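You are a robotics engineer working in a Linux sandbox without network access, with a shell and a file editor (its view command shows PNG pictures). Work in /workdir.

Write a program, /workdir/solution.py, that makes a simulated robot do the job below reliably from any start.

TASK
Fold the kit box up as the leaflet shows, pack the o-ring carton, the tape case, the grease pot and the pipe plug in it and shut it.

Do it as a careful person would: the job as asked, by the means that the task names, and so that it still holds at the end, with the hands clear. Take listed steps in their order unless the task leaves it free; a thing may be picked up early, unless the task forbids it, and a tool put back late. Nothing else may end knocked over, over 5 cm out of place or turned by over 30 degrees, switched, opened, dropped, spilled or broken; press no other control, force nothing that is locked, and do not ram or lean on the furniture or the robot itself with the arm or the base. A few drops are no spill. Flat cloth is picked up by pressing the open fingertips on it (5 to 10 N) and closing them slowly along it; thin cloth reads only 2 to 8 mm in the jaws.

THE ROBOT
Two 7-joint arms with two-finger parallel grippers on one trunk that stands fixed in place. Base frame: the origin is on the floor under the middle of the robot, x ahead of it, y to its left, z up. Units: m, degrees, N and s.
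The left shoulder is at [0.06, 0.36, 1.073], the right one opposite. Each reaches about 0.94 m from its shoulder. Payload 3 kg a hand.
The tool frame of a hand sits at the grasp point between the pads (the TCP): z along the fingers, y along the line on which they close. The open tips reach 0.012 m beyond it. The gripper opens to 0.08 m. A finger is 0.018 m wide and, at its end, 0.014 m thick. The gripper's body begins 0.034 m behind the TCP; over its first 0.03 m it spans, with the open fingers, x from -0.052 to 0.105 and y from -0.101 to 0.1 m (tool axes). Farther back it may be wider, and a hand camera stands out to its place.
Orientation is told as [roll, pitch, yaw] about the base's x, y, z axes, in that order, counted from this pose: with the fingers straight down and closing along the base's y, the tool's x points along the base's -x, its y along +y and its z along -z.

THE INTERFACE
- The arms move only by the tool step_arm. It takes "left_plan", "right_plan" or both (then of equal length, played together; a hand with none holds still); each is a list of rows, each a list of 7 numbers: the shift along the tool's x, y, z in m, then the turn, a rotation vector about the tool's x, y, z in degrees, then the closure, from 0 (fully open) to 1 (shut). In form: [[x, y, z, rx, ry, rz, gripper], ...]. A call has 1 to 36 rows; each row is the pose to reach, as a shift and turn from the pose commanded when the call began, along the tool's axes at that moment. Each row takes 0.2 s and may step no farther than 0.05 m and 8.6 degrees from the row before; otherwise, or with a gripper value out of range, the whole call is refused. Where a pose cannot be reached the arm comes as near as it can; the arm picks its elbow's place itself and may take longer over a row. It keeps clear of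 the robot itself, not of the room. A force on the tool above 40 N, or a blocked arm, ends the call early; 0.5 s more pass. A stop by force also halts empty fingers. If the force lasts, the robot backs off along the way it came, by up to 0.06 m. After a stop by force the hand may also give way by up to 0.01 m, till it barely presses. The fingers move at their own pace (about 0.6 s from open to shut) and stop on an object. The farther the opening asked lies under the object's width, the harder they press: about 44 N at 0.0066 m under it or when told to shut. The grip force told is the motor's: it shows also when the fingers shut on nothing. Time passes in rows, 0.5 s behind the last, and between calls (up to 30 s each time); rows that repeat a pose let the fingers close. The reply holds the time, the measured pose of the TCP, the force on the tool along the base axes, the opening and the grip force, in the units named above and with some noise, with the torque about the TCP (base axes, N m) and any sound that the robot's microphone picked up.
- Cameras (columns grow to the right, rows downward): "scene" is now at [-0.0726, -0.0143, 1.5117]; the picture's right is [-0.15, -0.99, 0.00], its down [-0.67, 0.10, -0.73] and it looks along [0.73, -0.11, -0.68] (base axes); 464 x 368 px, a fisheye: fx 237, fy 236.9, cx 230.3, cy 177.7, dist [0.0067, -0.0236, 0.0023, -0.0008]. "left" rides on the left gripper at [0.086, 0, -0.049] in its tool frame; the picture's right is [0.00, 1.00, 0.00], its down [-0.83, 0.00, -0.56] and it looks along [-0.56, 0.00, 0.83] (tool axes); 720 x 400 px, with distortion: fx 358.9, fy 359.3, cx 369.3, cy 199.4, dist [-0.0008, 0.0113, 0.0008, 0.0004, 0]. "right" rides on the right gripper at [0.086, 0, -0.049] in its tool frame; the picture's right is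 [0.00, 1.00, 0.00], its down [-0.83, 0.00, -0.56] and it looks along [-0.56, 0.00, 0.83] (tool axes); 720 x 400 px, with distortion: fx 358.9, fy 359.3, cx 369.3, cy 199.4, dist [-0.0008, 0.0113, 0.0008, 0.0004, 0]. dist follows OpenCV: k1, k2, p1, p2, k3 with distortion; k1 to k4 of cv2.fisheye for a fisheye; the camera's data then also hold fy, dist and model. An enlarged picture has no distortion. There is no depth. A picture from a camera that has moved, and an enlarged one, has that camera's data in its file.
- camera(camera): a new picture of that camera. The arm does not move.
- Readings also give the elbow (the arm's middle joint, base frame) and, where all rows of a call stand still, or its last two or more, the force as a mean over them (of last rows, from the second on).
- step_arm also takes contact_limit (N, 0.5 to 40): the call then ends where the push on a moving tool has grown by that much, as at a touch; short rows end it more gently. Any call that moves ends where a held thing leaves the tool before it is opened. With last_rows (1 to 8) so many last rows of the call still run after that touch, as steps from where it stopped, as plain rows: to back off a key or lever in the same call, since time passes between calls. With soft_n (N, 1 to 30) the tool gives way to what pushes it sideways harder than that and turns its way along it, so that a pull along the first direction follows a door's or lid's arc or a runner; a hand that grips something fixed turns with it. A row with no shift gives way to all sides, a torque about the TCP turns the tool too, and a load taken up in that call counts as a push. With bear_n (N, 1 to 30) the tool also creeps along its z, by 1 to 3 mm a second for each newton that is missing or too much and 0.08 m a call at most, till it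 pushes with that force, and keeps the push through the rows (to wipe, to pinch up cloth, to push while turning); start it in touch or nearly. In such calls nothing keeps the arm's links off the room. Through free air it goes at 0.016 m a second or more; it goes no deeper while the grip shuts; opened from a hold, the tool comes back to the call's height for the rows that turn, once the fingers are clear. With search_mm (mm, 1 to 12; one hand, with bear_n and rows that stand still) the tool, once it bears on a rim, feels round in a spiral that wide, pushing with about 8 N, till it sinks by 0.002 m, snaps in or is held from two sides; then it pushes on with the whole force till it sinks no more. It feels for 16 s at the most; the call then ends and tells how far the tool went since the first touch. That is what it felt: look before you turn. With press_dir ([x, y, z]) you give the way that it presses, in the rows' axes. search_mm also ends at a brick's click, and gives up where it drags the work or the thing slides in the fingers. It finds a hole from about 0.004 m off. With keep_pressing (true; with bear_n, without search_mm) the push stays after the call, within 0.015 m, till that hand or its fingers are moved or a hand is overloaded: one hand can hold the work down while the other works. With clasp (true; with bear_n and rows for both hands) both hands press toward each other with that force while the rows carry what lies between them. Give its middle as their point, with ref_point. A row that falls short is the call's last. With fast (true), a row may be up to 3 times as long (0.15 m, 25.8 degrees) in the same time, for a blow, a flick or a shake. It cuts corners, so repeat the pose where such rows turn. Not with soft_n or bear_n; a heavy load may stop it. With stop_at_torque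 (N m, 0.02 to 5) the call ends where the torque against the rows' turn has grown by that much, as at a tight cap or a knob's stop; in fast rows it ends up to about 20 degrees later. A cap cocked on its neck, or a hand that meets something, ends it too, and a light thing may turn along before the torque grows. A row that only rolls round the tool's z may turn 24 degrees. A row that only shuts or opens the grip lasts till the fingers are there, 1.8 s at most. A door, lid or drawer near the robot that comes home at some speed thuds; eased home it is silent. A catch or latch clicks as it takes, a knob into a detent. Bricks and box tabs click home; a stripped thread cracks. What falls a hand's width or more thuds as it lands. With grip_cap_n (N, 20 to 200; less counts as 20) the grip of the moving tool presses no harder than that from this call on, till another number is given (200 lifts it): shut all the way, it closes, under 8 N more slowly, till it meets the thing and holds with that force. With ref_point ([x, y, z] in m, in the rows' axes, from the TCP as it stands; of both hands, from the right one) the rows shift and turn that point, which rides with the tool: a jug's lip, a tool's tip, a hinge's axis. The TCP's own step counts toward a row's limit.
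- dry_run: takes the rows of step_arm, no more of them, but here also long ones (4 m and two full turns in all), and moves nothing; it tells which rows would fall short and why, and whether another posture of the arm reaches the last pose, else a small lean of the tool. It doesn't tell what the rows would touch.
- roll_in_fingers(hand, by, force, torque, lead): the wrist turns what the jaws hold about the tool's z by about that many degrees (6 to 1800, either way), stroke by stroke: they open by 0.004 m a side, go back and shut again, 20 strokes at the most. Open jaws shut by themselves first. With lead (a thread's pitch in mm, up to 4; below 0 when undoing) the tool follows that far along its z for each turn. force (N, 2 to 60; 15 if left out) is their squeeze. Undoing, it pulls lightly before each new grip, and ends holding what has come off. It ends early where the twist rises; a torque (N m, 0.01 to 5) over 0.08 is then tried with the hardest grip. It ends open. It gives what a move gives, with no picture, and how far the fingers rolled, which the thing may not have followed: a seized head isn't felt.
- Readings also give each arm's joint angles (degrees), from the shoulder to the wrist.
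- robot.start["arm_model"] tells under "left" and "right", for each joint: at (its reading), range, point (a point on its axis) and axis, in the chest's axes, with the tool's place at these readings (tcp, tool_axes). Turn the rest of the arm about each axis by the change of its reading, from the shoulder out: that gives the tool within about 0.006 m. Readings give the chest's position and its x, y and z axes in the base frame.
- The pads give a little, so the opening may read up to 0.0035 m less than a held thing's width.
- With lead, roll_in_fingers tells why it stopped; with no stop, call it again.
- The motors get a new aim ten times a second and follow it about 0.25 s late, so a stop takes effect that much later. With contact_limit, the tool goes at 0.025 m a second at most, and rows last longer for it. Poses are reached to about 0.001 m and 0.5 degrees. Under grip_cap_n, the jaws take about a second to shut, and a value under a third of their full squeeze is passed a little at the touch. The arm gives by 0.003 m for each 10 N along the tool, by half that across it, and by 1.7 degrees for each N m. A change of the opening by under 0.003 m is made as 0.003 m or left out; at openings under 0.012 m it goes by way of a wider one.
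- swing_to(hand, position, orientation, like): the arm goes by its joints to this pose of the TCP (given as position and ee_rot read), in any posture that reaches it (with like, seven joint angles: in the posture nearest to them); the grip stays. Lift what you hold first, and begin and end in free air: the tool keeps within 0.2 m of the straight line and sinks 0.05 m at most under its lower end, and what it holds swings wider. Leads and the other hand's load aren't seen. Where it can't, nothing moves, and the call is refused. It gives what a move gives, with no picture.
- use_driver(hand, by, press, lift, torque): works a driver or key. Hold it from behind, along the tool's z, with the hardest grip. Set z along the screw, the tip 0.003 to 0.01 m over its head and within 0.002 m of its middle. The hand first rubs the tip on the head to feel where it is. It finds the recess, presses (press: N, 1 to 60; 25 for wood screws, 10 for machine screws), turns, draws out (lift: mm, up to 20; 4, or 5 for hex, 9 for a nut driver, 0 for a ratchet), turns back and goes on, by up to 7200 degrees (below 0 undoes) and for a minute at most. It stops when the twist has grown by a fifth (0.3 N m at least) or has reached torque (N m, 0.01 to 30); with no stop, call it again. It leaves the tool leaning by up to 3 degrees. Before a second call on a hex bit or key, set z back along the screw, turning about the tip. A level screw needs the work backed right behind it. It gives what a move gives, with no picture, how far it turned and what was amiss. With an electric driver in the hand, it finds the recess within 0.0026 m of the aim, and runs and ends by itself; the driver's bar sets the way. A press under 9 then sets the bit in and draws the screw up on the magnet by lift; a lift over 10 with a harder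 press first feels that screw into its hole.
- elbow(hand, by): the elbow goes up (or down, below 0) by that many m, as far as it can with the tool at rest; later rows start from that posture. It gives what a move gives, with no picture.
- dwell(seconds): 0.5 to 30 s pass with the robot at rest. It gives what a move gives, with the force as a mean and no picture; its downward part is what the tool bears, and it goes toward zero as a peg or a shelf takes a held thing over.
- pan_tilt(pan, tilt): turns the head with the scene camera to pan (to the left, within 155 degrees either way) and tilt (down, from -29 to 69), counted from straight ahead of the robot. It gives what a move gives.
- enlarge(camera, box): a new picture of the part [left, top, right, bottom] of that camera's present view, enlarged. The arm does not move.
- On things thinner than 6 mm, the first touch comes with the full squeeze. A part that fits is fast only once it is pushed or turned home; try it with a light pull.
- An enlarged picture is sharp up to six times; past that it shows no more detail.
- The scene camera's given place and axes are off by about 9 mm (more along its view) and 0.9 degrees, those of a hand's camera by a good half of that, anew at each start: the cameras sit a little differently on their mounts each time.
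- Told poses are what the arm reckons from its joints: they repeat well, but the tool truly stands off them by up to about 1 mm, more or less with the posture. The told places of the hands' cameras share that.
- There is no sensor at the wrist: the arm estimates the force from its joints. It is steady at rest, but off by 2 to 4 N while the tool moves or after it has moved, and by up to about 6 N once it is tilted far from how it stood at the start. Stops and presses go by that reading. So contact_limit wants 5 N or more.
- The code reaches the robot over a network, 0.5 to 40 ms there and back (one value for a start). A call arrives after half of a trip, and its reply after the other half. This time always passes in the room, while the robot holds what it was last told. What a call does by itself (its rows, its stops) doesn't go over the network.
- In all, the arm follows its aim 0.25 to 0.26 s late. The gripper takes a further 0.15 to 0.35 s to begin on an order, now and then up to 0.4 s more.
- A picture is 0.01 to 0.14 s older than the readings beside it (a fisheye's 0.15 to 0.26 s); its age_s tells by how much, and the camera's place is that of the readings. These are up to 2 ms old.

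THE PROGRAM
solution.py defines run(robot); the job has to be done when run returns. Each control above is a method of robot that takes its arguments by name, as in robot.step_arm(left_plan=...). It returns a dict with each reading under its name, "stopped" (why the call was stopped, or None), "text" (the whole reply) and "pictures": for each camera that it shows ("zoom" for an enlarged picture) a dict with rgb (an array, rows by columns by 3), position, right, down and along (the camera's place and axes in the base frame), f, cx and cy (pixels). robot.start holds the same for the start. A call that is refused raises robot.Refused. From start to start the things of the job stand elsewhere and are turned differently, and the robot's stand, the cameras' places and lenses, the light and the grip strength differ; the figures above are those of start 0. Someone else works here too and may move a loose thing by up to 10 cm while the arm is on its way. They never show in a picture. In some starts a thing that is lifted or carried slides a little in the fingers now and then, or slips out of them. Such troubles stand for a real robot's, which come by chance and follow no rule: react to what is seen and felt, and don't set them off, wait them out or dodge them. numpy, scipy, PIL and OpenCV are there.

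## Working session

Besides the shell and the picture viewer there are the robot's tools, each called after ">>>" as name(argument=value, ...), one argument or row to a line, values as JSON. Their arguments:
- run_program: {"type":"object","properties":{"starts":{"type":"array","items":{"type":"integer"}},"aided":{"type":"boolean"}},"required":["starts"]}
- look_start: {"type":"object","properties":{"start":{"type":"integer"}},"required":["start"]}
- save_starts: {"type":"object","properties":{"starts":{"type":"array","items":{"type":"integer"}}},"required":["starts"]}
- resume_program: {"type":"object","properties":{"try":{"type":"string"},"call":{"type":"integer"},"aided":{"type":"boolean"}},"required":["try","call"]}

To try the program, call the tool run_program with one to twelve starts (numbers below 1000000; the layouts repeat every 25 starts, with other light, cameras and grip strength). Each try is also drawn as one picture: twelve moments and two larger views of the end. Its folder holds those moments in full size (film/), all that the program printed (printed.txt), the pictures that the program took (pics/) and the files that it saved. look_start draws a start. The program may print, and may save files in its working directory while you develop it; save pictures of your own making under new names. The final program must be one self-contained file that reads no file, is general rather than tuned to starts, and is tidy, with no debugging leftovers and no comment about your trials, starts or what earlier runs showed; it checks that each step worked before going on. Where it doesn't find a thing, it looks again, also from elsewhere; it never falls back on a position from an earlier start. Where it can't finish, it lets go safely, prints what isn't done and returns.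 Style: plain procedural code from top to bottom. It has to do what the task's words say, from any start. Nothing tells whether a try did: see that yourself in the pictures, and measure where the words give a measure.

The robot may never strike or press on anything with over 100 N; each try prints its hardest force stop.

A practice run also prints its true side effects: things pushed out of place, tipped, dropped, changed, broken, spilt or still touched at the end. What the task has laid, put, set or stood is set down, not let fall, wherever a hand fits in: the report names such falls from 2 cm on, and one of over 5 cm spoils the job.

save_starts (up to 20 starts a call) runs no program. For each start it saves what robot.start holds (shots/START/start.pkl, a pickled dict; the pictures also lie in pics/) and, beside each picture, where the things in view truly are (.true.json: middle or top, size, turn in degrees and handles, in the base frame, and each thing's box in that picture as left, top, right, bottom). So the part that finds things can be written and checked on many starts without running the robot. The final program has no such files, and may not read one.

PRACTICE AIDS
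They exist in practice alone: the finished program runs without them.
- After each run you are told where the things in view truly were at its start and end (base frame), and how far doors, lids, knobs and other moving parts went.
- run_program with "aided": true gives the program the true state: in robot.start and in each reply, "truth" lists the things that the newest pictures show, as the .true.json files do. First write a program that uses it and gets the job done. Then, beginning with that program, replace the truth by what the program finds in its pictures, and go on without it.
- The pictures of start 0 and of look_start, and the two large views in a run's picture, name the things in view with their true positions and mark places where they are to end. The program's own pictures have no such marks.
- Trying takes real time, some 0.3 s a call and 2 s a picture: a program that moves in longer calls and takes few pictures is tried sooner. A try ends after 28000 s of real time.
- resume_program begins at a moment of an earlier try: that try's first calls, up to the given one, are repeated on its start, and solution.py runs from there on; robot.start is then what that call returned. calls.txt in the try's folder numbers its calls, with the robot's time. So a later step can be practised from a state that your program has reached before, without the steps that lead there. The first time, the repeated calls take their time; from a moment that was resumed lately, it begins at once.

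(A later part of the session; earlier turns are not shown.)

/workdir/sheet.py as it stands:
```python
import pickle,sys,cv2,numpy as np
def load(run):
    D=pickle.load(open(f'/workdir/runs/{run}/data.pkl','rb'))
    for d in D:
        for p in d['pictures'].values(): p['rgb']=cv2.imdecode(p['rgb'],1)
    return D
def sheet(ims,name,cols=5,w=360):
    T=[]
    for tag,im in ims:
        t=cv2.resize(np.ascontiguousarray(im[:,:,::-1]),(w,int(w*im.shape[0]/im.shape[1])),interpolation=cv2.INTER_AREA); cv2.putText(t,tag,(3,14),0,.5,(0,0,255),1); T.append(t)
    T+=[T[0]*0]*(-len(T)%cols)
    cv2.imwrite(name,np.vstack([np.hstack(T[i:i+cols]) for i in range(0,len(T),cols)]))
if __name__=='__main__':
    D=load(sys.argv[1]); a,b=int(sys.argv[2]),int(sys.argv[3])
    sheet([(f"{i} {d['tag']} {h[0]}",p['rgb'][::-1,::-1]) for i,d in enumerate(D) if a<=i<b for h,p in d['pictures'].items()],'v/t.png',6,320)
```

```bash
cd /workdir && cat fold.py
```

```text
def over(hand, goal, height=85):
    """Plan up, across and down to a little above the goal."""
    if at(hand)[2] < height - 1:
        shift(hand, w=height, step=35)
    above = goal.copy()
    above[2] = max(height, goal[2])
    to(hand, above, 45)


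def press(hand, goal, newton):
    """Plan to come down on flat card and bear on it."""
    touch = 3 + 9 * sin(np.hypot(*goal[4:6]))
    p = goal.copy()
    p[2] = touch + 12
    to(hand, p, 35)
    p[2] = touch + 4
    to(hand, p, 8)
    p[2] = touch - newton / 2.6
    to(hand, p, 2.6)


def hold_down(hand, goal, newton):
    press(hand, goal, 19)
    stay(hand, 2)
    go('held')
    missing = newton - S["reply"][hand + "_contact_force"][2]
    shift(hand, w=at(hand)[2] - np.clip(missing / 2.5, 0, 5), step=2)


def pry_pose(crease, out, yaw, x, w, gap=80):
    """The open hand with the lower corner of its outer pad at x, w from the crease."""
    return pose(np.add(crease, np.multiply(out, x - gap / 2)), w + 1.6, yaw, np.multiply(out, 184 / gap), gap)


def pry(hand, crease, out, length, yaw, top=62, bite=7.5):
    """Plan to raise a flat panel's edge off the table with the outer pad, in two strokes."""
    def corner(x, w, step=4, gap=80):
        to(hand, pry_pose(crease, out, yaw, x, w, gap), step)
    corner(length + 6, 10, 35)
    corner(length + 6, -0.7)
    corner(length - bite, -0.4)
    stay(hand)
    if DEBUG: go('bite')
    for a in np.linspace(5, 26, 5):
        corner((length - bite) * cos(a), 0.7 + (length - bite) * sin(a), 6)
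    stay(hand)
    if DEBUG: go('pry1')
    corner(length - 2, 9, 7)
    corner(length + 6, 4, 7)
    corner(length + 6, -0.2, 6)
    corner(length - bite + 1.5, 0.1)
    stay(hand)
    if DEBUG: go('bite2')
    for a in np.linspace(12, top, 8):
        squeeze = np.interp(a, [25, 55], [bite - 1.5, 1])
        corner(length * cos(a) - squeeze, length * (sin(a) - sin(6)) - np.interp(a, [30, 60], [0, 3]), 8)
    stay(hand, 2)
    if DEBUG: go('pry2')


def ramp_pose(crease, out, length, yaw, lean, a, back=0):
    """A finger's narrow side behind a panel that stands at the angle a."""
    depth = np.interp(a, [40, 90], [9, 12])
    along = max(a, 90 - lean)
    x = length * cos(a) + 1.5 * sin(a) - depth * cos(along)
    w = 1.5 + length * sin(a) - 1.5 * cos(a) - depth * sin(along)
    if a < 90:
        w = max(w, 1 + 18 * sin(lean))
    return pose(np.add(crease, np.multiply(out, x + 9 * cos(lean) + back)), w - 9 * sin(lean), yaw,
                np.multiply(out, lean), 0)


def fold_over(hand, crease, out, length, yaw, lean, last, seconds):
    def behind(a, back=0):
        return ramp_pose(crease, out, length, yaw, lean, a, back)
    over(hand, behind(22, 10), 60)
    to(hand, behind(22, 10), 30)
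    to(hand, behind(22), 7)
    for a in [*np.linspace(31, 130, 12), *np.linspace(130, last, int((last - 130) / 5) + 1)[1:]]:
        to(hand, behind(a))
    stay(hand, int(seconds * 5))
    if DEBUG: go('folded')
    for a in np.linspace(last, 95, 5)[1:]:
        to(hand, behind(a))
    shift(hand, np.multiply(out, 22), w=45, step=15)
    shift(hand, w=85)


def fold_panel(holder, hold, hand, crease, out, length, pry_yaw, yaw, lean, last):
    over(holder, hold)
    over(hand, pry_pose(crease, out, pry_yaw, length + 6, 0))
    go('above')
    look('above', "left", "right")
    hold_down(holder, hold, 23)
    look('held', hand)
    pry(hand, crease, out, length, pry_yaw)
    to(hand, pry_pose(crease, out, pry_yaw, length * cos(40), length * sin(40) - 8), 10)
    to(hand, pry_pose(crease, out, pry_yaw, length + 6, 14), 10)
    fold_over(hand, crease, out, length, yaw, lean, last, 3)
    sync()
    shift(holder, w=85)
    go('done')
    look('done', "left", "right")


def side_walls():
    fold_panel("right", pose((26, -42), 0, 90, (0, -10), 60), "left", (-26, 86.5), (0, 1), 47.8, 0, 90, 22, 170)
    need('right side', 65)
    fold_panel("left", pose((-26, 40), 0, -90, (0, 20), 60), "right", (32, -86.5), (0, -1), 47.8, 180, 90, 8, 170)
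    need('left side', 65)


def ear_pose(su, sv, a, back=0):
    """The outer finger behind an ear that stands at the angle a."""
    along = np.array([su * cos(a), -sv * sin(a)])
    normal = np.array([su * sin(a), sv * cos(a)])
    reach = 1.5 + 9 * abs(normal[0]) + 7 * abs(normal[1]) + back
    u, v = np.array([73.2 * su, 86.5 * sv]) + np.interp(a, [60, 120], [42, 36]) * along + reach * normal
    return pose((u, v - sv * 25), np.interp(a, [60, 115], [9, 28]), 180, gap=36)


def fold_ear(hand, su, sv):
    over(hand, ear_pose(su, sv, -36, 8), 72)
    to(hand, ear_pose(su, sv, -36, 8), 25)
    for a in np.linspace(-36, 170, 14):
        to(hand, ear_pose(su, sv, a), 14)
        if DEBUG and 20 < a < 30: stay(hand, 2); go('ear27')
    stay(hand, 6)
    if DEBUG: go('ear')
    for a in (140, 110, 80):
        p = ear_pose(su, sv, a, 4)
        p[2] = 28
        to(hand, p, 30)
    shift(hand, w=72, step=30)
    if DEBUG: go('up')


def ears():
    hold = pose((-235, 0), 0, 0)
    over("left", hold)
    over("right", ear_pose(1, -1, -36, 8), 72)
    go('ears')
    look('ears', "left", "right")
    press("left", hold, 19)
    sync()
    for su, sv in ((1, -1), (1, 1), (-1, 1), (-1, -1)):
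        fold_ear("right", su, sv)
    over("right", pose((20, -90), 0, 180, gap=36), 72)
    shift("right", w=30, step=25)
    shift("right", (0, 22), step=8)
    stay("right", 3)
    if DEBUG: go('tap')
    shift("right", (0, -16), step=8)
    shift("right", w=72, step=30)
    sync()
    shift("left", w=85)
    to("right", pose((70, 0), 120, 180))
    go('ears done')
    call("elbow", hand="right", by=0.3)
    look('ears done', "left", "right")
    for name in ('left front ear', 'right front ear', 'left back ear', 'right back ear'):
        need(name, 70)


def chain_pose(x, w, lean, gap):
    """The hand across the front wall, the outer corner of its inner finger at x, w."""
    half = gap / 2 + 14
    return pose((x + half * cos(lean), -45), w - half * sin(lean), 90, (lean, 0), gap)


def pitched(angle, gap=0):
    arm = turned((41.5, 24), angle)
    return pose((arm[0] - 76.5, 86.5), arm[1], 0, (-10 - angle, 0), gap)


def front_wall():
    grip = pitched(0, 44)
    grip[1] += 4
    over("left", grip)
    over("right", chain_pose(190, 18, 15, 0))
    go('front')
    look('front', "left", "right")
    to("left", grip, 25)
    to("right", chain_pose(190, 18, 15, 0), 25)
    stay("left")
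    to("left", pitched(0))
    stay("left", 4)
    if DEBUG: go('pinched')
    to("left", pitched(8), turn=3)
    stay("left")
    go('pitched')
    look('pitched', "left", "right", keep=True)
    def chain(a):
        lean = np.interp(a, [60, 90], [15, 0])
        along = max(a, 90 - lean)
        depth = np.interp(a, [20, 50, 90], [16, 14, 11])
        return chain_pose(76.5 + 103 * cos(a) + 1.5 * sin(a) - depth * cos(along),
                          1.5 + 103 * sin(a) - 1.5 * cos(a) - depth * sin(along), lean, 0)
    to("right", chain(21), 6)
    sync()
    to("left", pitched(0), turn=3)
    for a in (23, 25, 28):
        to("right", chain(a))
    if DEBUG: go('level')
    for a in np.linspace(35, 90, 9):
        to("right", chain(a))
    go('upright')
    look('upright', "left", "right", keep=True)
    def roll(a):
        wall = np.interp(a, [40, 70], [91, 87])
        x, w = np.array([76.5, 1.5]) + turned((48, 0), wall) + turned((1.5, 46), a)
        return chain_pose(x, w, 0, 36)
    to("right", roll(24))
    stay("right", 3)
    for a in np.linspace(24, 88, 7)[1:]:
        to("right", roll(a))
        if DEBUG and 40 < a < 50: stay("right"); go('roll45')
    stay("right")
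    if DEBUG: go('flat'); snap()
    for a in np.linspace(8, 45, 5):
        x, w = np.array([72, 50]) + turned((-25, 1.5), a)
        to("right", chain_pose(x - 14, w, 0, 36))
    if DEBUG: stay("right"); go('45')
    shift("right", w=7.5, step=5)
    stay("right")
    go('straddle')
    shift("left", gap=44)
    stay("left", 3)
    shift("left", w=90)
    to("left", pose((-150, 70), 100, 0))
    sync()
    for attempt in range(4):
        to("right", pose((72.7, -45), 9.7, 90, gap=0))
        stay("right", 9)
        go('pinch')
        if measured("right", 0)[6] < 10.5:
            break
        shift("right", gap=measured("right", 0)[6] + 5)
        stay("right", 4)
    stay("right", 2)
    shift("right", w=-6.5, step=2.5)
    stay("right", 7)
    go('borne', grip_cap_n=20)
    shift("right", w=2, step=5)
    shift("right", gap=14)
    stay("right", 4)
    shift("right", w=-5.5, step=2.5)
    stay("right", 2)
    go('seated', grip_cap_n=200)
    need('inner wall', 80, 95)
    shift("right", gap=30)
    stay("right", 3)
    shift("right", w=25, step=15)
    shift("right", gap=0)
    stay("right", 5)
    shift("right", (60, 0), step=15)
    stay("right")
    shift("right", gap=36)
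    stay("right", 3)
    shift("right", w=85)
    go('front done')
    S["frame"][:2] += turned((60, 0), S["frame"][2])
    look('front done', "right")
    need('inner wall', 80, 95)


def wings():
    fold_panel("right", pose((-175, -50), 0, 90, (0, -10), 50), "left", (-230, 82), (0, 1), 40, 0, -90, 15, 174)
    need('right lid wing', 88)
    fold_panel("left", pose((-228, 45), 0, -90, (0, 18), 40), "right", (-183, -82), (0, -1), 40, 180, 90, 8, 174)
    need('left lid wing', 88)


def flap():
    hold = pose((-148, -54), 0, 90, (0, -5), 80)
    crease, out = (-267.5, 40), (-1, 0)
    def pad(a):
        depth = np.interp(a, [60, 90], [8, 11])
        along = max(a, 90)
        x, w = turned((40, -1.5), a) - turned((depth, 0), along)
        return pry_pose(crease, out, -90, x, w + 1.5)
    over("right", hold)
    over("left", pry_pose(crease, out, -90, 46, 0))
    go('above')
    look('flap', "left", "right")
    hold_down("right", hold, 27)
    look('flap held', "left")
    pry("left", crease, out, 40, -90, bite=10)
    go('flap pried')
    look('flap pried', "left")
    for a in np.linspace(72, 153, 10):
        to("left", pad(a))
    stay("left", 6)
    if DEBUG: go('folded')
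    for a in np.linspace(153, 72, 5)[1:]:
        to("left", pad(a))
    shift("left", w=85)
    sync()
    shift("right", w=85)
    go('flap done')
    look('flap done', "left", "right")
    need('lid flap', 55)


def lid_corner(back, lid, radius=143):
    """Where a point of the lid's middle plane is for these two crease angles."""
    return np.array([-76.5 - 48 * cos(back) - radius * cos(back + lid), 1.5 + 48 * sin(back) + radius * sin(back + lid)])


def wall_grip(gap, pitch=0):
    x, w = turned((-33, 26), -pitch)
    return pose((78 + x, -86.5), w + pitch / 9, 180, (23 + pitch, 0), gap)


def hold_wall():
    to("right", wall_grip(36), 25)
    stay("right")
    to("right", wall_grip(0))
    stay("right", 6)


def lid_pose(wall, total, radius, lean, back=0):
    """The open left hand with the corner of one finger on the outside of the lid."""
    x, w = lid_corner(wall, total - wall, radius)
    x -= 1.5 * sin(total) + back
    w -= 1.5 * cos(total)
    return pose((x - 9 * cos(lean), -110), w - 9 * sin(lean), 0, (-lean, 0))


def raise_lid():
    """Plan to push the lid up with the side of the left hand, and then the back wall home with a finger."""
    for total in np.linspace(30, 90, 9):
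        lean = np.interp(total, [30, 70], [8, 18])
        x, w = lid_corner(total * 0.9, total * 0.1)
        below = np.interp(total, [30, 90], [78, 100])
        to("left", pose((x - 33 * cos(lean) + (below - 33 * sin(lean)) * np.tan(np.radians(lean)), -110), w - below, 0, (-lean, 0)), 22)
    for wall in (80, 86, 92):
        to("left", lid_pose(wall, np.interp(wall, [74, 92], [92, 120]), 42, 18), 12)


def flap_grip(total, lean, gap=0, out=20, slide=0):
    bend = min(total / 4, 7)
    x, w = lid_corner(total - bend, bend) + out * np.array([sin(lean), cos(lean)])
    return pose((x + slide, 40), w, -90, (lean, 0), gap)


def back_wall():
    def lift(total, lean):
        slide = np.interp(total, [45, 88], [0, -60])
        to("left", flap_grip(total, lean, slide=slide))
        to("right", wall_grip(0) + (slide, 0, 0, 0, 0, 0, 0))
        sync()
    over("right", wall_grip(36))
    over("left", flap_grip(0, -5, 44))
    go('back')
    look('back', "left", "right")
    hold_wall()
    to("left", flap_grip(0, -5, 44), 25)
    stay("left")
    to("left", flap_grip(0, -5))
    stay("left", 6)
    go('flap held')
    for total in np.linspace(0, 88, 14)[1:]:
        lift(total, min(0.7 * total - 5, 30))
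    stay("left", 10)
    go('lifted')
    for total in np.linspace(88, 45, 8)[1:]:
        lift(total, np.interp(total, [45, 88], [20, 30]))
    to("left", flap_grip(45, 20, 40))
    stay("left", 4)
    to("left", flap_grip(45, 20, 40, 62), 20)
    if DEBUG: go('released')
    to("left", pose((-285, -110), 195, 0))
    to("left", pose((-285, -110), 20, 0, (-5, 0)), 35)
    raise_lid()
    stay("left", 10)
    go('upright')
    to("left", lid_pose(50, 80, 45, 18, 8), 10)
    shift("left", (-90, 0), step=25)
    sync()
    shift("right", gap=30)
    stay("right", 3)
    shift("right", (8, 0), 90, step=25)
    to("right", pose((70, 0), 120, 180))
    go('open')
    look('open', "left", "right")


def backstop():
    to("right", pose((100, -110), 70, 180, (20, 0)), 25)
    to("right", pose((100, -110), 38, 180, (20, 0)), 25)
    to("right", pose((88, -110), 38, 180, (20, 0)), 5)


def closing(total):
    return lid_pose(90, total, np.interp(total, [120, 160], [42, 85]), 18)


def shut():
    to("right", pose((70, 0), 120, 180))
    go('packed')
    look('packed', "right")
    to("left", lid_pose(50, 80, 45, 18, 8), 20)
    backstop()
    sync()
    for wall in np.linspace(50, 92, 7)[1:]:
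        to("left", lid_pose(wall, np.interp(wall, [42, 92], [90, 120]), 40, 18))
    for total in np.linspace(125, 160, 8):
        to("left", closing(total), 8)
    go('lid 70')
    to("right", pose((125, -110), 38, 180, (20, 0)), 15)
    to("right", pose((125, 10), 57, 180, (8, 0)), 30)
    to("right", pose((76, 10), 57, 180, (8, 0)), 7)
    stay("right")
    sync()
    to("left", closing(169), 3)
    stay("left", 2)
    go('tucked')
    to("right", pose((112, 10), 65, 180, (8, 0)), 12)
    sync()
    to("left", closing(184), 3)
    stay("left", 20)
    go('home')
    shift("left", w=60, step=3)
    shift("left", w=100, step=20)
    to("left", pose((-170, 0), 130, 0))
    sync()
    to("right", pose((130, 0), 100, 180))
    go('clear')
    look('shut', "left", "right")
    need('lid', 88)


SHOULDER = np.array([60.0, -360.0])
ITEMS = {"tape case": (52, 52, 20, (-24, -26)), "o-ring carton": (56, 38, 22, (29, 27)),
         "grease pot": (36, 36, 22, (34, -36)), "pipe plug": (32, 32, 23, (-32, 38))}


def pick_pose(place, yaw, w, gap):
    """The right hand at a thing, leaning toward its shoulder as far as its reach asks for."""
    back = turned((1, 0), yaw)
    for lean in range(0, 40):
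        wrist = place + back * (222 * sin(lean) + w * np.tan(np.radians(lean)) * 0) - SHOULDER
        wrist = np.linalg.norm(wrist) - 88 * cos(lean)
        if np.hypot(wrist, 313 - w - 222 * cos(lean) - 88 * -sin(lean)) < 700:
            break
    return to_frame(pose(place - back * 7 * sin(lean), w + sin(lean) * 2, yaw, back * lean, gap)), lean


def pack(name):
    length, width, height, slot = ITEMS[name]
    place, turn = find(name)
    yaw = np.degrees(np.arctan2(*(SHOULDER - place)[::-1])) % 360
    if length > width:
        yaw += (turn - yaw + 90) % 180 - 90
    grip, lean = pick_pose(place, yaw, 11, min(width + 22, 80))
    above = grip + np.array([*grip[4:6] * 1.0, 65, 0, 0, 0, 0])
    over("right", above)
    go('over ' + name)
    look(name, "right", keep=True)
    place, turn = find(name)
    grip, lean = pick_pose(place, yaw, 11, min(width + 22, 80))
    to("right", grip, 20)
    stay("right")
    shift("right", gap=0)
    stay("right", 8)
    go('gripped', grip_cap_n=20)
    to("right", above + (0, 0, 20, 0, 0, 0, -above[6]), 20)
    to("right", pose(slot, 96, 180, gap=0), 35)
    go('over box')
    look('carry ' + name, "right", keep=True)
    low = 3 + length / 2 * sin(lean) + height / 2 * cos(lean) - 4 + 3 * sin(lean)
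    shift("right", w=low + 8, step=20)
    play()
    shift("right", w=max(low - 4, 7), step=2)
    play(contact_limit=6); state('down')
    shift("right", gap=width + 9)
    stay("right", 4)
    shift("right", w=96, step=25)
    go('placed')
    t = truth().get(name)
    if t: log(name, to_frame(pose(np.array(t['centre']) * 1000, t['centre'][2] * 1000 - 760, 0))[:3], t['tilt'], t['yaw'] - S['frame'][2])


def survey():
    to("left", pose((-200, 0), 200, -90), 45)
    to("right", pose((80, 0), 200, 90), 45)
    go('view a')
    look('view a', "left", "right")
    to("left", pose((-200, 0), 100, 0))
    to("right", pose((40, 0), 100, 180))
    go('view b')
    look('view b', "left", "right")


def drag(goal):
    for attempt in range(4):
        way = turned(goal[:2] - S["frame"][:2], -S["frame"][2])
        turn = goal[2] - S["frame"][2]
        log('off', way, round(turn, 1))
        if np.hypot(*way) < 7 and abs(turn) < 2.5:
            return
        for hand, u, yaw in (("left", -200, 0), ("right", 40, 180)):
            press(hand, pose((u, 0), 0, yaw), 9)
        sync()
        far = max(np.hypot(*(turned((u, 0), turn) + way - (u, 0))) for u in (-200, 40))
        for part in np.linspace(0, 1.12, int(far / 8) + 3):
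            for hand, u, yaw in (("left", -200, 0), ("right", 40, 180)):
                to(hand, pose(turned((u, 0), turn * part) + way * part, -0.5, yaw + turn * part))
        for hand in HANDS:
            stay(hand)
            shift(hand, w=12, step=6)
            shift(hand, w=100)
        go('dragged')
        look('dragged', "left", "right")


def tray_view(place):
    yaw = np.degrees(np.arctan2(*(SHOULDER - place)[::-1])) % 360
    back = turned((1, 0), yaw)
    to("right", to_frame(pose(place + 60 * back, 190, yaw, back * 28, 80)))
    go('tray')
    look('tray', "right", keep=True)
```

```bash
cd /workdir && cat see.py
```

```text
# The blank, flat: each panel's parent, a point of its crease, the way away from the crease, and its outline.
def both_sides(half):
    return half + [(u, -v) for u, v in half[::-1]]


PANELS = {
    "floor": (None, (-76.5, 0), (1, 0), both_sides([(-76.5, 86.5), (76.5, 86.5)])),
    "front wall": ("floor", (76.5, 0), (1, 0), both_sides([(76.5, 88), (124.9, 88)])),
    "wall top": ("front wall", (124.9, 0), (1, 0), both_sides([(124.9, 84), (131.6, 84)])),
    "inner wall": ("wall top", (131.6, 0), (1, 0), both_sides([(131.6, 83.8), (177.2, 81.3)])),
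    "back wall": ("floor", (-76.5, 0), (-1, 0), both_sides([(-124.5, 86.5), (-76.5, 86.5)])),
    "lid": ("back wall", (-124.5, 0), (-1, 0), both_sides([(-267.5, 82.6), (-124.5, 82.6)])),
    "lid flap": ("lid", (-267.5, 0), (-1, 0), both_sides([(-307, 66.2), (-267.5, 77.5)])),
}
for SIDE, SIGN in (("right", 1), ("left", -1)):
    for NAME, PARENT, CREASE, OUT, OUTLINE in (
        ("side", "floor", (0, 86.5), (0, 1), [(-73.2, 86.5), (-73.2, 134.3), (73.2, 134.3), (73.2, 86.5)]),
        ("front ear", SIDE + " side", (73.2, 0), (1, 0), [(73.2, 89.5), (73.2, 132.5), (113.3, 132.5), (133, 122.8), (133, 89.5)]),
        ("back ear", SIDE + " side", (-73.2, 0), (-1, 0), [(-128.2, 89.5), (-128.2, 122.4), (-108, 132.5), (-73.2, 132.5), (-73.2, 89.5)]),
        ("lid wing", "lid", (0, 82), (0, 1), [(-260.6, 82), (-244.7, 122), (-174, 122), (-158, 113.7), (-144, 104.2), (-133.6, 93.6), (-130, 82)]),
        ("tab", "inner wall", (177.2, 0), (1, 0), [(177.2, 29), (177.2, 64.5), (180.2, 63.5), (180.2, 30)]),
    ):
        PANELS[SIDE + " " + NAME] = (PARENT, np.multiply(CREASE, (1, SIGN)), np.multiply(OUT, (1, SIGN)), np.multiply(OUTLINE, (1, SIGN))[::SIGN])
SLOTS = [[(68, 29), (72.3, 29), (72.3, 66), (68, 66)], [(68, -66), (72.3, -66), (72.3, -29), (68, -29)]]


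def within(outline, points):
    corners = np.array(outline, float)
    along = np.roll(corners, -1, 0) - corners
    off = points[:, None, :2] - corners
    return (along[:, 0] * off[..., 1] - along[:, 1] * off[..., 0] <= 0).all(1)


def rim_points():
    """Points along the rims of all panels and slots: their panel's number, place and outward direction."""
    rows = []
    for k, outline in [*enumerate(panel[3] for panel in PANELS.values()), (0, SLOTS[0]), (0, SLOTS[1])]:
        corners = np.array(outline, float)
        for a, b in zip(corners, np.roll(corners, -1, 0)):
            length = np.linalg.norm(b - a)
            count = int(length / 4) if length > 8 else 0
            rows += [[k, *(a + (b - a) * (i + 0.5) / count), 0, *turned((b - a) / length, 90), 0] for i in range(count)]
    rows = np.array(rows)
    return rows[:, 0].astype(int), rows[:, 1:4], rows[:, 4:]


OWNER, EDGE, OUTWARD = rim_points()
CREASE = np.any([within(panel[3], EDGE + 0.2 * OUTWARD) & (OWNER != k) for k, panel in enumerate(PANELS.values())], 0)


def spin(axis, a):
    x, y, z = axis
    cross = np.array([[0, -z, y], [z, 0, -x], [-y, x, 0]])
    return np.eye(3) + sin(a) * cross + (1 - cos(a)) * cross @ cross


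def placed(frame, angles):
    """Turn and shift of each panel, from the flat blank's middle plane to the room."""
    places = {None: (spin((0, 0, 1), frame[2]), np.array([frame[0], frame[1], TABLE + 1.5]))}
    for name, (parent, crease, out, _) in PANELS.items():
        turn, origin = places[parent]
        own = turn @ spin((out[1], -out[0], 0), angles.get(name, 0))
        places[name] = (own, origin + (turn - own)[:, :2] @ crease)
    return np.array([places[n][0] for n in PANELS]), np.array([places[n][1] for n in PANELS])


def camera_place(picture):
    """Place (mm) and axes of a picture's camera, corrected for the way it sits on its mount."""
    mount = S["mount"][picture["camera"]]
    axes = np.array([picture["right"], picture["down"], picture["along"]]).T
    return picture["position"] * 1000 + axes @ mount[:3], axes @ Rotation.from_rotvec(mount[3:], degrees=True).as_matrix()


def project(picture, points):
    """Pixels of points in the room; those out of sight come to lie far outside."""
    origin, axes = camera_place(picture)
    x, y, z = np.moveaxis((points - origin) @ axes, -1, 0)
    k = picture.get("dist", np.zeros(5))
    if picture.get("model") == "fisheye":
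        r = np.hypot(x, y) + 1e-9
        a = np.arctan2(r, z)
        scale = a * np.polyval([*k[::-1], 1], a * a) / r
        x, y = x * scale, y * scale
    else:
        x, y = x / np.maximum(z, 1e-3), y / np.maximum(z, 1e-3)
        r = np.minimum(x * x + y * y, 3)
        scale = np.polyval([k[4], k[1], k[0], 1], r) + 2 * (k[2] * y + k[3] * x) * (r < 3)
        x, y = x * scale + k[3] * r, y * scale + k[2] * r
    return np.stack([picture["f"] * x + picture["cx"], picture.get("fy", picture["f"]) * y + picture["cy"]], -1)


def sample(image, pixels):
    """Values of a one-channel image at these pixels, nan outside it."""
    return map_coordinates(image, [pixels[..., 1], pixels[..., 0]], order=1, cval=np.nan)


def white_of(pictures):
    """A camera's colour cast, from the palest things that it shows."""
    pixels = np.concatenate([p["rgb"][::4, ::4].reshape(-1, 3) for p in pictures]).astype(float)
    pixels = pixels[pixels.max(1) < 250]
    white = np.median(pixels[pixels.min(1) >= np.percentile(pixels.min(1), 90)], 0)
    return white / white[1]


def develop(picture):
    """Add to a picture its true colours and how brown each pixel is, where the hand's own fingers don't hide it."""
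    rgb = cv2.GaussianBlur(picture["rgb"].astype(np.float32), (0, 0), 0.8) / S["white"][picture["camera"]]
    r, g, b = np.moveaxis(rgb, -1, 0)
    picture["colour"] = rgb
    picture["brown"] = r - b
    picture["light"] = np.log(g + 10)
    tint = np.log((r + 2) / (b + 2))
    picture["card"] = (np.clip((tint - 0.17) / 0.15, 0, 1) * (tint < 0.85) * (abs(np.log((r + 2) / (g + 2)) - 0.4 * tint) < 0.1))
    return picture


def edge_points(picture, frame, angles, chosen):
    """The chosen edge points in the room, on that face of the card which the camera sees, and their outward directions."""
    turns, origins = placed(frame, angles)
    turn = turns[OWNER[chosen]]
    points = np.einsum("nij,nj->ni", turn, EDGE[chosen]) + origins[OWNER[chosen]]
    outward, face = np.einsum("nij,nj->ni", turn, OUTWARD[chosen]), turn[:, :, 2]
    facing = np.sign(np.sum((camera_place(picture)[0] - points) * face, 1))
    facing *= 1 - 1.5 * np.maximum(outward[:, 2], 0) * ~CREASE[chosen]
    return points + 1.5 * facing[:, None] * face, outward, face


def edges_in_view(picture, frame, angles, chosen, outline):
    """Of the chosen edge points, those that the camera sees (with outline: against the background), with their pixels, normals and pixels per mm."""
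    points, outward, face = edge_points(picture, frame, angles, chosen)
    eye = camera_place(picture)[0]
    pixels = project(picture, points)
    along = project(picture, points + np.cross(face, outward)) - pixels
    normals = turned(along, 90) / np.maximum(np.linalg.norm(along, axis=1, keepdims=True), 1e-9)
    across = np.sum((project(picture, points + outward) - pixels) * normals, 1)
    scale = picture["f"] / np.linalg.norm(points - eye, axis=1)
    seen = (abs(across) > 0.15 * scale) & (pixels > 3).all(1) & (pixels < np.array(picture["rgb"].shape[1::-1]) - 4).all(1)
    beyond = points + outward * (2 * scale / np.maximum(abs(across), 0.15 * scale))[:, None]
    for k, (turn, origin, panel) in enumerate(zip(*placed(frame, angles), PANELS.values())):
        start = (eye - origin) @ turn
        for ends, anywhere in ((points - outward, False), (beyond, True))[:1 + outline]:
            ends = (ends - origin) @ turn
            through = start + (ends - start) * (start[2] / (start[2] - ends[:, 2:] + 1e-9))
            seen &= ~((anywhere | (start[2] * ends[:, 2] < 0)) & (OWNER[chosen] != k) & within(panel[3], through))
    return chosen[seen], pixels[seen], (normals * np.sign(across)[:, None])[seen], scale[seen]


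def edge_drop(picture, pixels, normals, offsets):
    """How fully the card's colour ends at these offsets (px) from edge points, from 0 to 1."""
    def beside(name, step):
        return sample(picture[name], pixels[:, None] + (offsets + step)[..., None] * normals[:, None])
    inner = beside("brown", -3)
    drop = (beside("brown", -1.2) - beside("brown", 1.2)) / (np.fmax.reduce([inner, beside("brown", -4.5), beside("brown", -1.2)]) + 3)
    return np.nan_to_num(drop * (beside("card", -3) > 0.5)), np.nan_to_num(beside("brown", -1.2) - beside("brown", 1.2))


def match_edges(picture, frame, angles, reach):
    """The edge points that the picture shows within reach (mm) of the model's: numbers, pixels, normals, and the count looked for."""
    chosen, pixels, normals, scale = edges_in_view(picture, frame, angles, np.arange(len(EDGE)), True)
    offsets = np.linspace(-1, 1, 41) * (reach * scale[:, None] + 1)
    drop, slope = edge_drop(picture, pixels, normals, offsets)
    peak = (drop[:, 1:-1] > 0.25) & (slope[:, 1:-1] >= slope[:, :-2]) & (slope[:, 1:-1] >= slope[:, 2:])
    best = np.argmax(peak * drop[:, 1:-1] * (1 - 0.5 * abs(np.linspace(-1, 1, 39))), 1) + 1
    rows = np.arange(len(chosen))
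    a, b, c = (slope[rows, best + i] for i in (-1, 0, 1))
    offset = offsets[rows, best] + (offsets[:, 1] - offsets[:, 0]) * (a - c) / np.minimum(2 * (a - 2 * b + c), -1e-6)
    found = peak.any(1)
    return chosen[found], (pixels + offset[:, None] * normals)[found], normals[found], scale[found], len(chosen)


def fit_box(pictures, frame, angles, loose, mounts=(), reaches=(8, 5, 3, 2, 2)):
    """Fit the box's place, the loose panels' angles and the named cameras' mounts to the edges in the pictures."""
    start = np.r_[frame, [angles.get(n, 0) for n in loose], *[S["mount"][c] for c in mounts]]
    prior = np.r_[frame, [angles.get(n, 0) for n in loose], np.zeros(6 * len(mounts))]
    doubt = np.r_[10, 10, 4, list(loose.values()), [3, 3, 6, 0.4, 0.4, 0.4] * len(mounts)]

    def unpack(x):
        S["mount"].update(zip(mounts, x[3 + len(loose):].reshape(-1, 6)))
        return x[:3], {**angles, **dict(zip(loose, x[3:]))}

    def misfit(x):
        frame, angles = unpack(x)
        return np.concatenate([np.sum((project(p, edge_points(p, frame, angles, chosen)[0]) - pixels) * normals, 1) / scale
                               for p, (chosen, pixels, normals, scale, _) in zip(pictures, matches)])

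    x = start.copy()
    for reach in reaches:
        matches = [match_edges(p, *unpack(x), reach) for p in pictures]
        error = misfit(x)
        slopes = np.array([(misfit(x + 0.01 * step) - error) / 0.01 for step in np.eye(len(x))]).T
        step = np.zeros(len(x))
        for _ in range(6):
            weight = 0.3 / (1 + ((error + slopes @ step) / (reach / 4)) ** 2)
            normal = slopes.T @ (weight[:, None] * slopes) + np.diag(doubt ** -2.0)
            step = -np.linalg.solve(normal, slopes.T @ (weight * error) + (x - prior) / doubt ** 2)
        x = x + step
    error = misfit(x)
    S["debug"] = matches, error, np.sqrt(np.diag(np.linalg.inv(normal)))
    return *unpack(x), np.sum(abs(error) < 1.2) / max(sum(m[4] for m in matches), 1)


def edge_contrast(picture, pixels, normals):
    """How clearly the picture shows an edge with card inside it at these points, from 0 to 1."""
    def step(way):
        values = sample(picture["light"], pixels[:, None] + np.arange(-3, 3.1)[:, None] * way[:, None])
        return np.nan_to_num(abs(values[:, 2:] - values[:, :-2]).max(1))
    shade = np.clip((step(normals) - step(turned(normals, 90)) / 2) / 0.15, 0, 1)
    drop = np.clip(edge_drop(picture, pixels, normals, np.array([[-1.5, 0, 1.5]]))[0].max(1) / 0.4, 0, 1)
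    return np.maximum(shade * (sample(picture["card"], pixels - 4 * normals) > 0.5), drop)


def scan_angle(pictures, frame, angles, name, span, carried=()):
    """The angle of a panel at which its edges and those of the carried panels show best, and the scores."""
    chosen = np.flatnonzero(np.isin(OWNER, [list(PANELS).index(n) for n in (name, *carried)]) & ~CREASE)
    tried = np.arange(span[0], span[1] + 0.1, span[2])
    scores = np.zeros(len(tried))
    for i, a in enumerate(tried):
        for p in pictures:
            _, pixels, normals, _ = edges_in_view(p, frame, {**angles, name: a}, chosen, False)
            scores[i] += np.sum(edge_contrast(p, pixels, normals) - 0.3) / len(chosen)
    S["scores"] = tried, scores
    return tried[np.argmax(scores)], scores.max()


def top_view(picture, name, xs, ys, height=0):
    """One of a picture's layers as seen from above, on a level plane at this height over the table."""
    x, y = np.meshgrid(xs, ys, indexing="ij")
    return sample(picture[name], project(picture, np.dstack([x, y, np.full(x.shape, TABLE + height)])))


def search_box(pictures, angles, middle, radius, turns):
    """The place near middle where the box's shape best covers what is card in the pictures, and how well."""
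    cell, margin = 6, 60
    n = int(radius / cell)
    steps = np.arange(-n - margin, n + margin + 1) * cell
    maps = [sum(np.nan_to_num(2 * top_view(p, "card", middle[0] + steps, middle[1] + steps, 2 + 16 * level) - 1) for p in pictures)
            for level in range(9)]
    turn, origin = placed((0, 0, 0), angles)
    best = (-np.inf, None)
    for a in turns:
        score = np.zeros((2 * n + 1, 2 * n + 1))
        for offset, weight in ((-8, 1.3), (8, -1)):
            points = (np.einsum("nij,nj->ni", turn[OWNER], EDGE + offset * OUTWARD) + origin[OWNER])[::2]
            levels = np.clip(np.round((points[:, 2] - TABLE) / 16), 0, 8).astype(int)
            for level, (i, j) in zip(levels, np.round(turned(points[:, :2], a) / cell).astype(int) + margin):
                score += weight * maps[level][i:i + 2 * n + 1, j:j + 2 * n + 1]
        i, j = np.unravel_index(np.argmax(score), score.shape)
        if score[i, j] > best[0]:
            best = (score[i, j], np.array([middle[0] + (i - n) * cell, middle[1] + (j - n) * cell, a]))
    return best[1], best[0] / len(levels)


def find_corner(pictures, frame):
    """The table's corner behind the blank's right, and the direction of the edge that runs along the blank."""
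    along, across = np.arange(-560, 500, 3.0), np.arange(-330, 330, 3.0)
    for p in pictures:
        r, g, b = np.moveaxis(p["colour"] + 5, -1, 0)
        p["pale"] = np.log(g / np.percentile(np.min(p["colour"], -1), 97)) - 2 * abs(np.log(r / b))

    def edges(a):
        flat = turned(np.stack(np.meshgrid(along, across, indexing="ij"), -1), a) + frame[:2]
        steps = np.zeros((2, len(along), len(across)))
        for p in pictures:
            pixels = project(p, np.dstack([flat, np.full(flat.shape[:2], TABLE)]))
            pale, card = sample(p["pale"], pixels), sample(p["card"], pixels)
            for axis in (0, 1):
                inner, outer = np.roll(pale, -1, axis), np.roll(pale, 1, axis)
                steps[axis] += np.nan_to_num(np.clip((inner - outer - 0.05) / 0.25, 0, 1) * (inner > -0.4) * (np.roll(card, 2, axis) < 0.8))
        near = np.cumsum(steps[0, :, ::-1], 1)[:, ::-1]
        side = np.cumsum(steps[1, ::-1], 0)[::-1]
        score = cv2.GaussianBlur(np.sqrt(near * side) + (near + side) / 4, (3, 3), 0)[2:np.searchsorted(along, -200), 2:np.searchsorted(across, -50)]
        i, j = np.unravel_index(np.argmax(score), score.shape)
        return score[i, j], a, along[i + 2], across[j + 2]

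    _, a, _, _ = max(edges(a) for a in frame[2] + np.arange(-42, 43, 2))
    score, a, u, v = max(edges(b) for b in a + np.arange(-1.5, 1.6, 0.5))
    return np.append(frame[:2] + turned((u, v), a), a), score


# Length, width and height of each thing, and its place in the box.
ITEMS = {"tape case": (52, 52, 20, (-27, -28)), "o-ring carton": (56, 38, 22, (26, 27)),
         "grease pot": (36, 36, 22, (-38, 37)), "pipe plug": (32, 32, 23, (34, -39))}


def colour_masks(picture, name):
    """Where a picture has a thing's colour, by a looser and a stricter measure."""
    r, g, b = np.moveaxis(np.log(picture["colour"] + 3), -1, 0)
    if name == "pipe plug":
        grey = (abs(r - g) < 0.17) & (abs(b - g) < 0.2) & (r - b < 0.2)
        return [grey & (g < np.percentile(g, 97) - darker) for darker in (0.55, 1.1)]
    if name == "grease pot":
        return [(r > g) & (g - b - 1.5 * (r - g) > yellow) for yellow in (0.17, 0.5)]
    if name == "tape case":
        return [(r - g > pink) & (b - g > (r - g) / 2 - 0.15) for pink in (0.05, 0.17)]
    return [(b - r > blue) & (b - g > 0.4 * blue) for blue in (0.2, 0.45)]


def item_shape(name):
    """Points that span the coloured part of a thing."""
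    length, width, height, _ = ITEMS[name]
    ring = np.array([turned((width / 2, 0), a) for a in range(0, 360, 15)])
    if length > width:
        ring = np.array([(1, 1), (1, -1), (-1, -1), (-1, 1)]) * (length / 2, width / 2)
    layers = {"grease pot": [(1, 15), (1, height)], "pipe plug": [(1, 0), (1, 12), (0.65, height)]}.get(name, [(1, 0), (1, height)])
    return np.concatenate([np.c_[ring * size, np.full(len(ring), TABLE + 3.5 + w)] for size, w in layers])


def on_level(picture, pixel, height):
    """The point at this height over the table that a pixel of a hand's camera shows."""
    origin, axes = camera_place(picture)
    ray = axes @ [(pixel[0] - picture["cx"]) / picture["f"], (pixel[1] - picture["cy"]) / picture["f"], 1]
    return (origin + ray * (TABLE + height - origin[2]) / min(ray[2], -1e-3))[:2]


def middle_of(contour):
    moments = cv2.moments(contour)
    return np.array([moments["m10"], moments["m01"]]) / max(moments["m00"], 1e-9)


def find_item(picture, name, near, radius):
    """The best match for a thing within radius of near: how well its outline fits, its place and its turn."""
    shape, best = item_shape(name), (0, None, 0)
    rows, columns = picture["rgb"].shape[:2]
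    for mask in colour_masks(picture, name):
        mask = cv2.morphologyEx(mask.astype(np.uint8), cv2.MORPH_OPEN, np.ones((3, 3)))
        mask = cv2.morphologyEx(mask, cv2.MORPH_CLOSE, np.ones((5, 5)))
        for contour in cv2.findContours(mask, cv2.RETR_LIST, cv2.CHAIN_APPROX_SIMPLE)[0]:
            left, top, across, down = cv2.boundingRect(contour)
            blob = cv2.convexHull(contour).astype(np.float32)
            area = cv2.contourArea(blob)
            if area < 200 or min(left, top, columns - left - across, rows - top - down) < 2 or cv2.contourArea(contour, True) > -0.5 * area:
                continue
            seen = on_level(picture, middle_of(blob), 16)
            if np.linalg.norm(seen - near) > radius:
                continue
            for turn in range(0, 180 if name == "o-ring carton" else 1, 2):
                place = seen.copy()
                for _ in range(3):
                    points = np.c_[turned(shape[:, :2], turn) + place, shape[:, 2]]
                    outline = cv2.convexHull(project(picture, points).astype(np.float32))
                    place += seen - on_level(picture, middle_of(outline), 16)
                shared = cv2.intersectConvexConvex(blob, outline)[0]
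                fit = shared / (area + cv2.contourArea(outline) - shared)
                if fit > best[0]:
                    best = (fit, place, turn)
    return best
```

```bash
cd /workdir; cat off.py; cat logs.sh; cat fake.py
```

```text
import numpy as np,cv2,pickle,sys,time
from scipy.ndimage import map_coordinates
from sheet import load as load0, sheet
exec(open('/workdir/core.py').read()); exec(open('/workdir/see.py').read())
np.set_printoptions(precision=1,suppress=True,linewidth=220)
def load(run):
    D=load0(run)
    for d in D:
        for h,p in d['pictures'].items(): p['camera']=h
    S['mount']={h:np.zeros(6) for h in ('left','right','scene')}
    S['white']={h:white_of([d['pictures'][h] for d in D[:2]]) for h in HANDS}
    return D
def pics(*ds): return [develop(p) for d in ds for p in d['pictures'].values()]
def err(f,t): return np.r_[turned(f[:2]-t[:2],-t[2]),f[2]-t[2]]
def overlay(P,frame,angles,z=1):
    out=[]
    for p,m in zip(P,S['debug'][0]):
        im=cv2.resize(np.clip(p['rgb']*(200/np.percentile(p['rgb'],95)),0,255).astype(np.uint8),None,fx=z,fy=z,interpolation=cv2.INTER_CUBIC)
        for q in edges_in_view(p,frame,angles,np.arange(len(EDGE)),True)[1]: cv2.circle(im,tuple(np.int32(((q+.5)*z-.5)*16)),24,(255,0,0),-1,16,4)
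        for q in m[1]: cv2.circle(im,tuple(np.int32(((q+.5)*z-.5)*16)),16,(0,255,0),-1,16,4)
        out.append(im[::-1,::-1,::-1])
    return out
def grid(ims,name,cols=2):
    ims=list(ims)+[ims[0]*0]*(-len(ims)%cols); cv2.imwrite(name,np.vstack([np.hstack(ims[i:i+cols]) for i in range(0,len(ims),cols)]))
RUNS=['055_start3','055_start4','055_start5','055_start11','055_start22','052_start21','048_start1','048_start2','048_start13']
def nominal(a,tag):
    n={}
    for k,v in a.items():
        if abs(v)<4: continue
        if 'ear' in k: n[k]=-29 if v<0 else 90 if 'front' in k and a['front wall']>50 else 86
        elif 'side' in k: n[k]=87
        elif 'wing' in k: n[k]=94
        elif k=='lid flap': n[k]=50 if tag=='flap pried' else 88 if tag=='shut' else 75
        elif k=='back wall': n[k]=88 if tag=='shut' else 41
        elif k=='lid': n[k]=91 if tag=='shut' else 11
        else: n[k]=90
    return n
def calibrated(r):
    D=load(r); P=pics(*D[:2]); t=D[1]['frame']
    f,a,q=fit_box(P,t+(5,-5,1),{},{},HANDS,(14,10,6,4,3,2,2)); return D,err(f,t),q
def sh(n): return ''.join(w[0] for w in n.split())
#!/bin/bash
# logs.sh N [tail] : last N runs
for d in $(ls -d runs/* | sort | tail -$1); do echo "== $d"; tail -${2:-200} $d/log.txt | sed -E 's/ q\[[^]]*\]//g; s/\[ +/[/g; s/ +/ /g; s/\. / /g; s/\.\]/]/g' | cut -c1-${3:-210}; tail -3 $d/printed.txt; done
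# offline check of row limits and durations
import numpy as np, importlib.util, sys, os
from scipy.spatial.transform import Rotation as Rot
os.makedirs('/tmp/fk',exist_ok=True); src=open('solution.py').read(); os.chdir('/tmp/fk')
G={}; exec(src,G)
class R:
    t=0
    def __init__(s):
        s.start=s.rep()
    def rep(s):
        d={'t':s.t,'stopped':None,'text':'t:'}
        for h in('left','right'): d.update({h+'_position':[.4,0 if h=='left' else -.37,1],h+'_ee_rot':[0,0,0],h+'_grip_width':.08,h+'_contact_force':[0,0,0],h+'_joint angles':[0]*7,h+'_elbow':[0,0,0],h+'_finger_force':0})
        return d
    def step_arm(s,**k):
        for h in('left_plan','right_plan'):
            if h in k:
                P=np.array([[0]*7]+k[h]); assert len(P)<=37
                d=np.linalg.norm(np.diff(P[:,:3],axis=0),axis=1).max(); r=Rot.from_rotvec(P[:,3:6],degrees=True); a=np.degrees((r[:-1].inv()*r[1:]).magnitude()).max()
                if d>.0499 or a>8.59: print('BAD ROW',h,d,a,s.t)
                n=len(P)-1
        s.t+=n*.2+.5; return s.rep()
    def elbow(s,**k): return s.rep()
    def dwell(s,seconds): s.t+=seconds; return s.rep()
for n in('snap','need','look'): G[n]=lambda *a,**k:None
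def loc():
    if not G['RESUME'] and not G['S']['frame'].any(): G['S']['frame']=np.array([600,-60,-40.])
G['locate']=loc; G['find']=lambda n:(np.array([850,-300.]),-46)
if not G['RESUME']: G['truth']=lambda:{'tape case':{'centre':[.9,-.3,.77],'yaw':0,'tilt':0},'kit box':{'centre':[.62,-.05,.76],'yaw':0,'tilt':0}}
if G['RESUME'] and 'box' in G['RESUME']: G['S']['frame']=np.array([577,-89,-44.])
sys.path.insert(0,'/workdir'); import clash
play0=G['play']
def play(**k):
    S=G['S']; Q=S['queue']; n=max(map(len,Q.values())); worst=(99,)
    for i in range(n):
        p=[(Q[h][min(i,len(Q[h])-1)] if Q[h] else S['aim'][h]) for h in('left','right')]
        c=clash.clearance(*p,G['tool'])
        if c<worst[0]: worst=(c,G['to_frame'](p[0]).round(),G['to_frame'](p[1]).round())
    if worst[0]<10: print('CLOSE',round(worst[0]),*worst[1:])
    return play0(**k)
G['play']=play
r=R(); G['run'](r); print('sim time',r.t); print([l for l in open('log.txt') if 'TROUBLE' in l])
```

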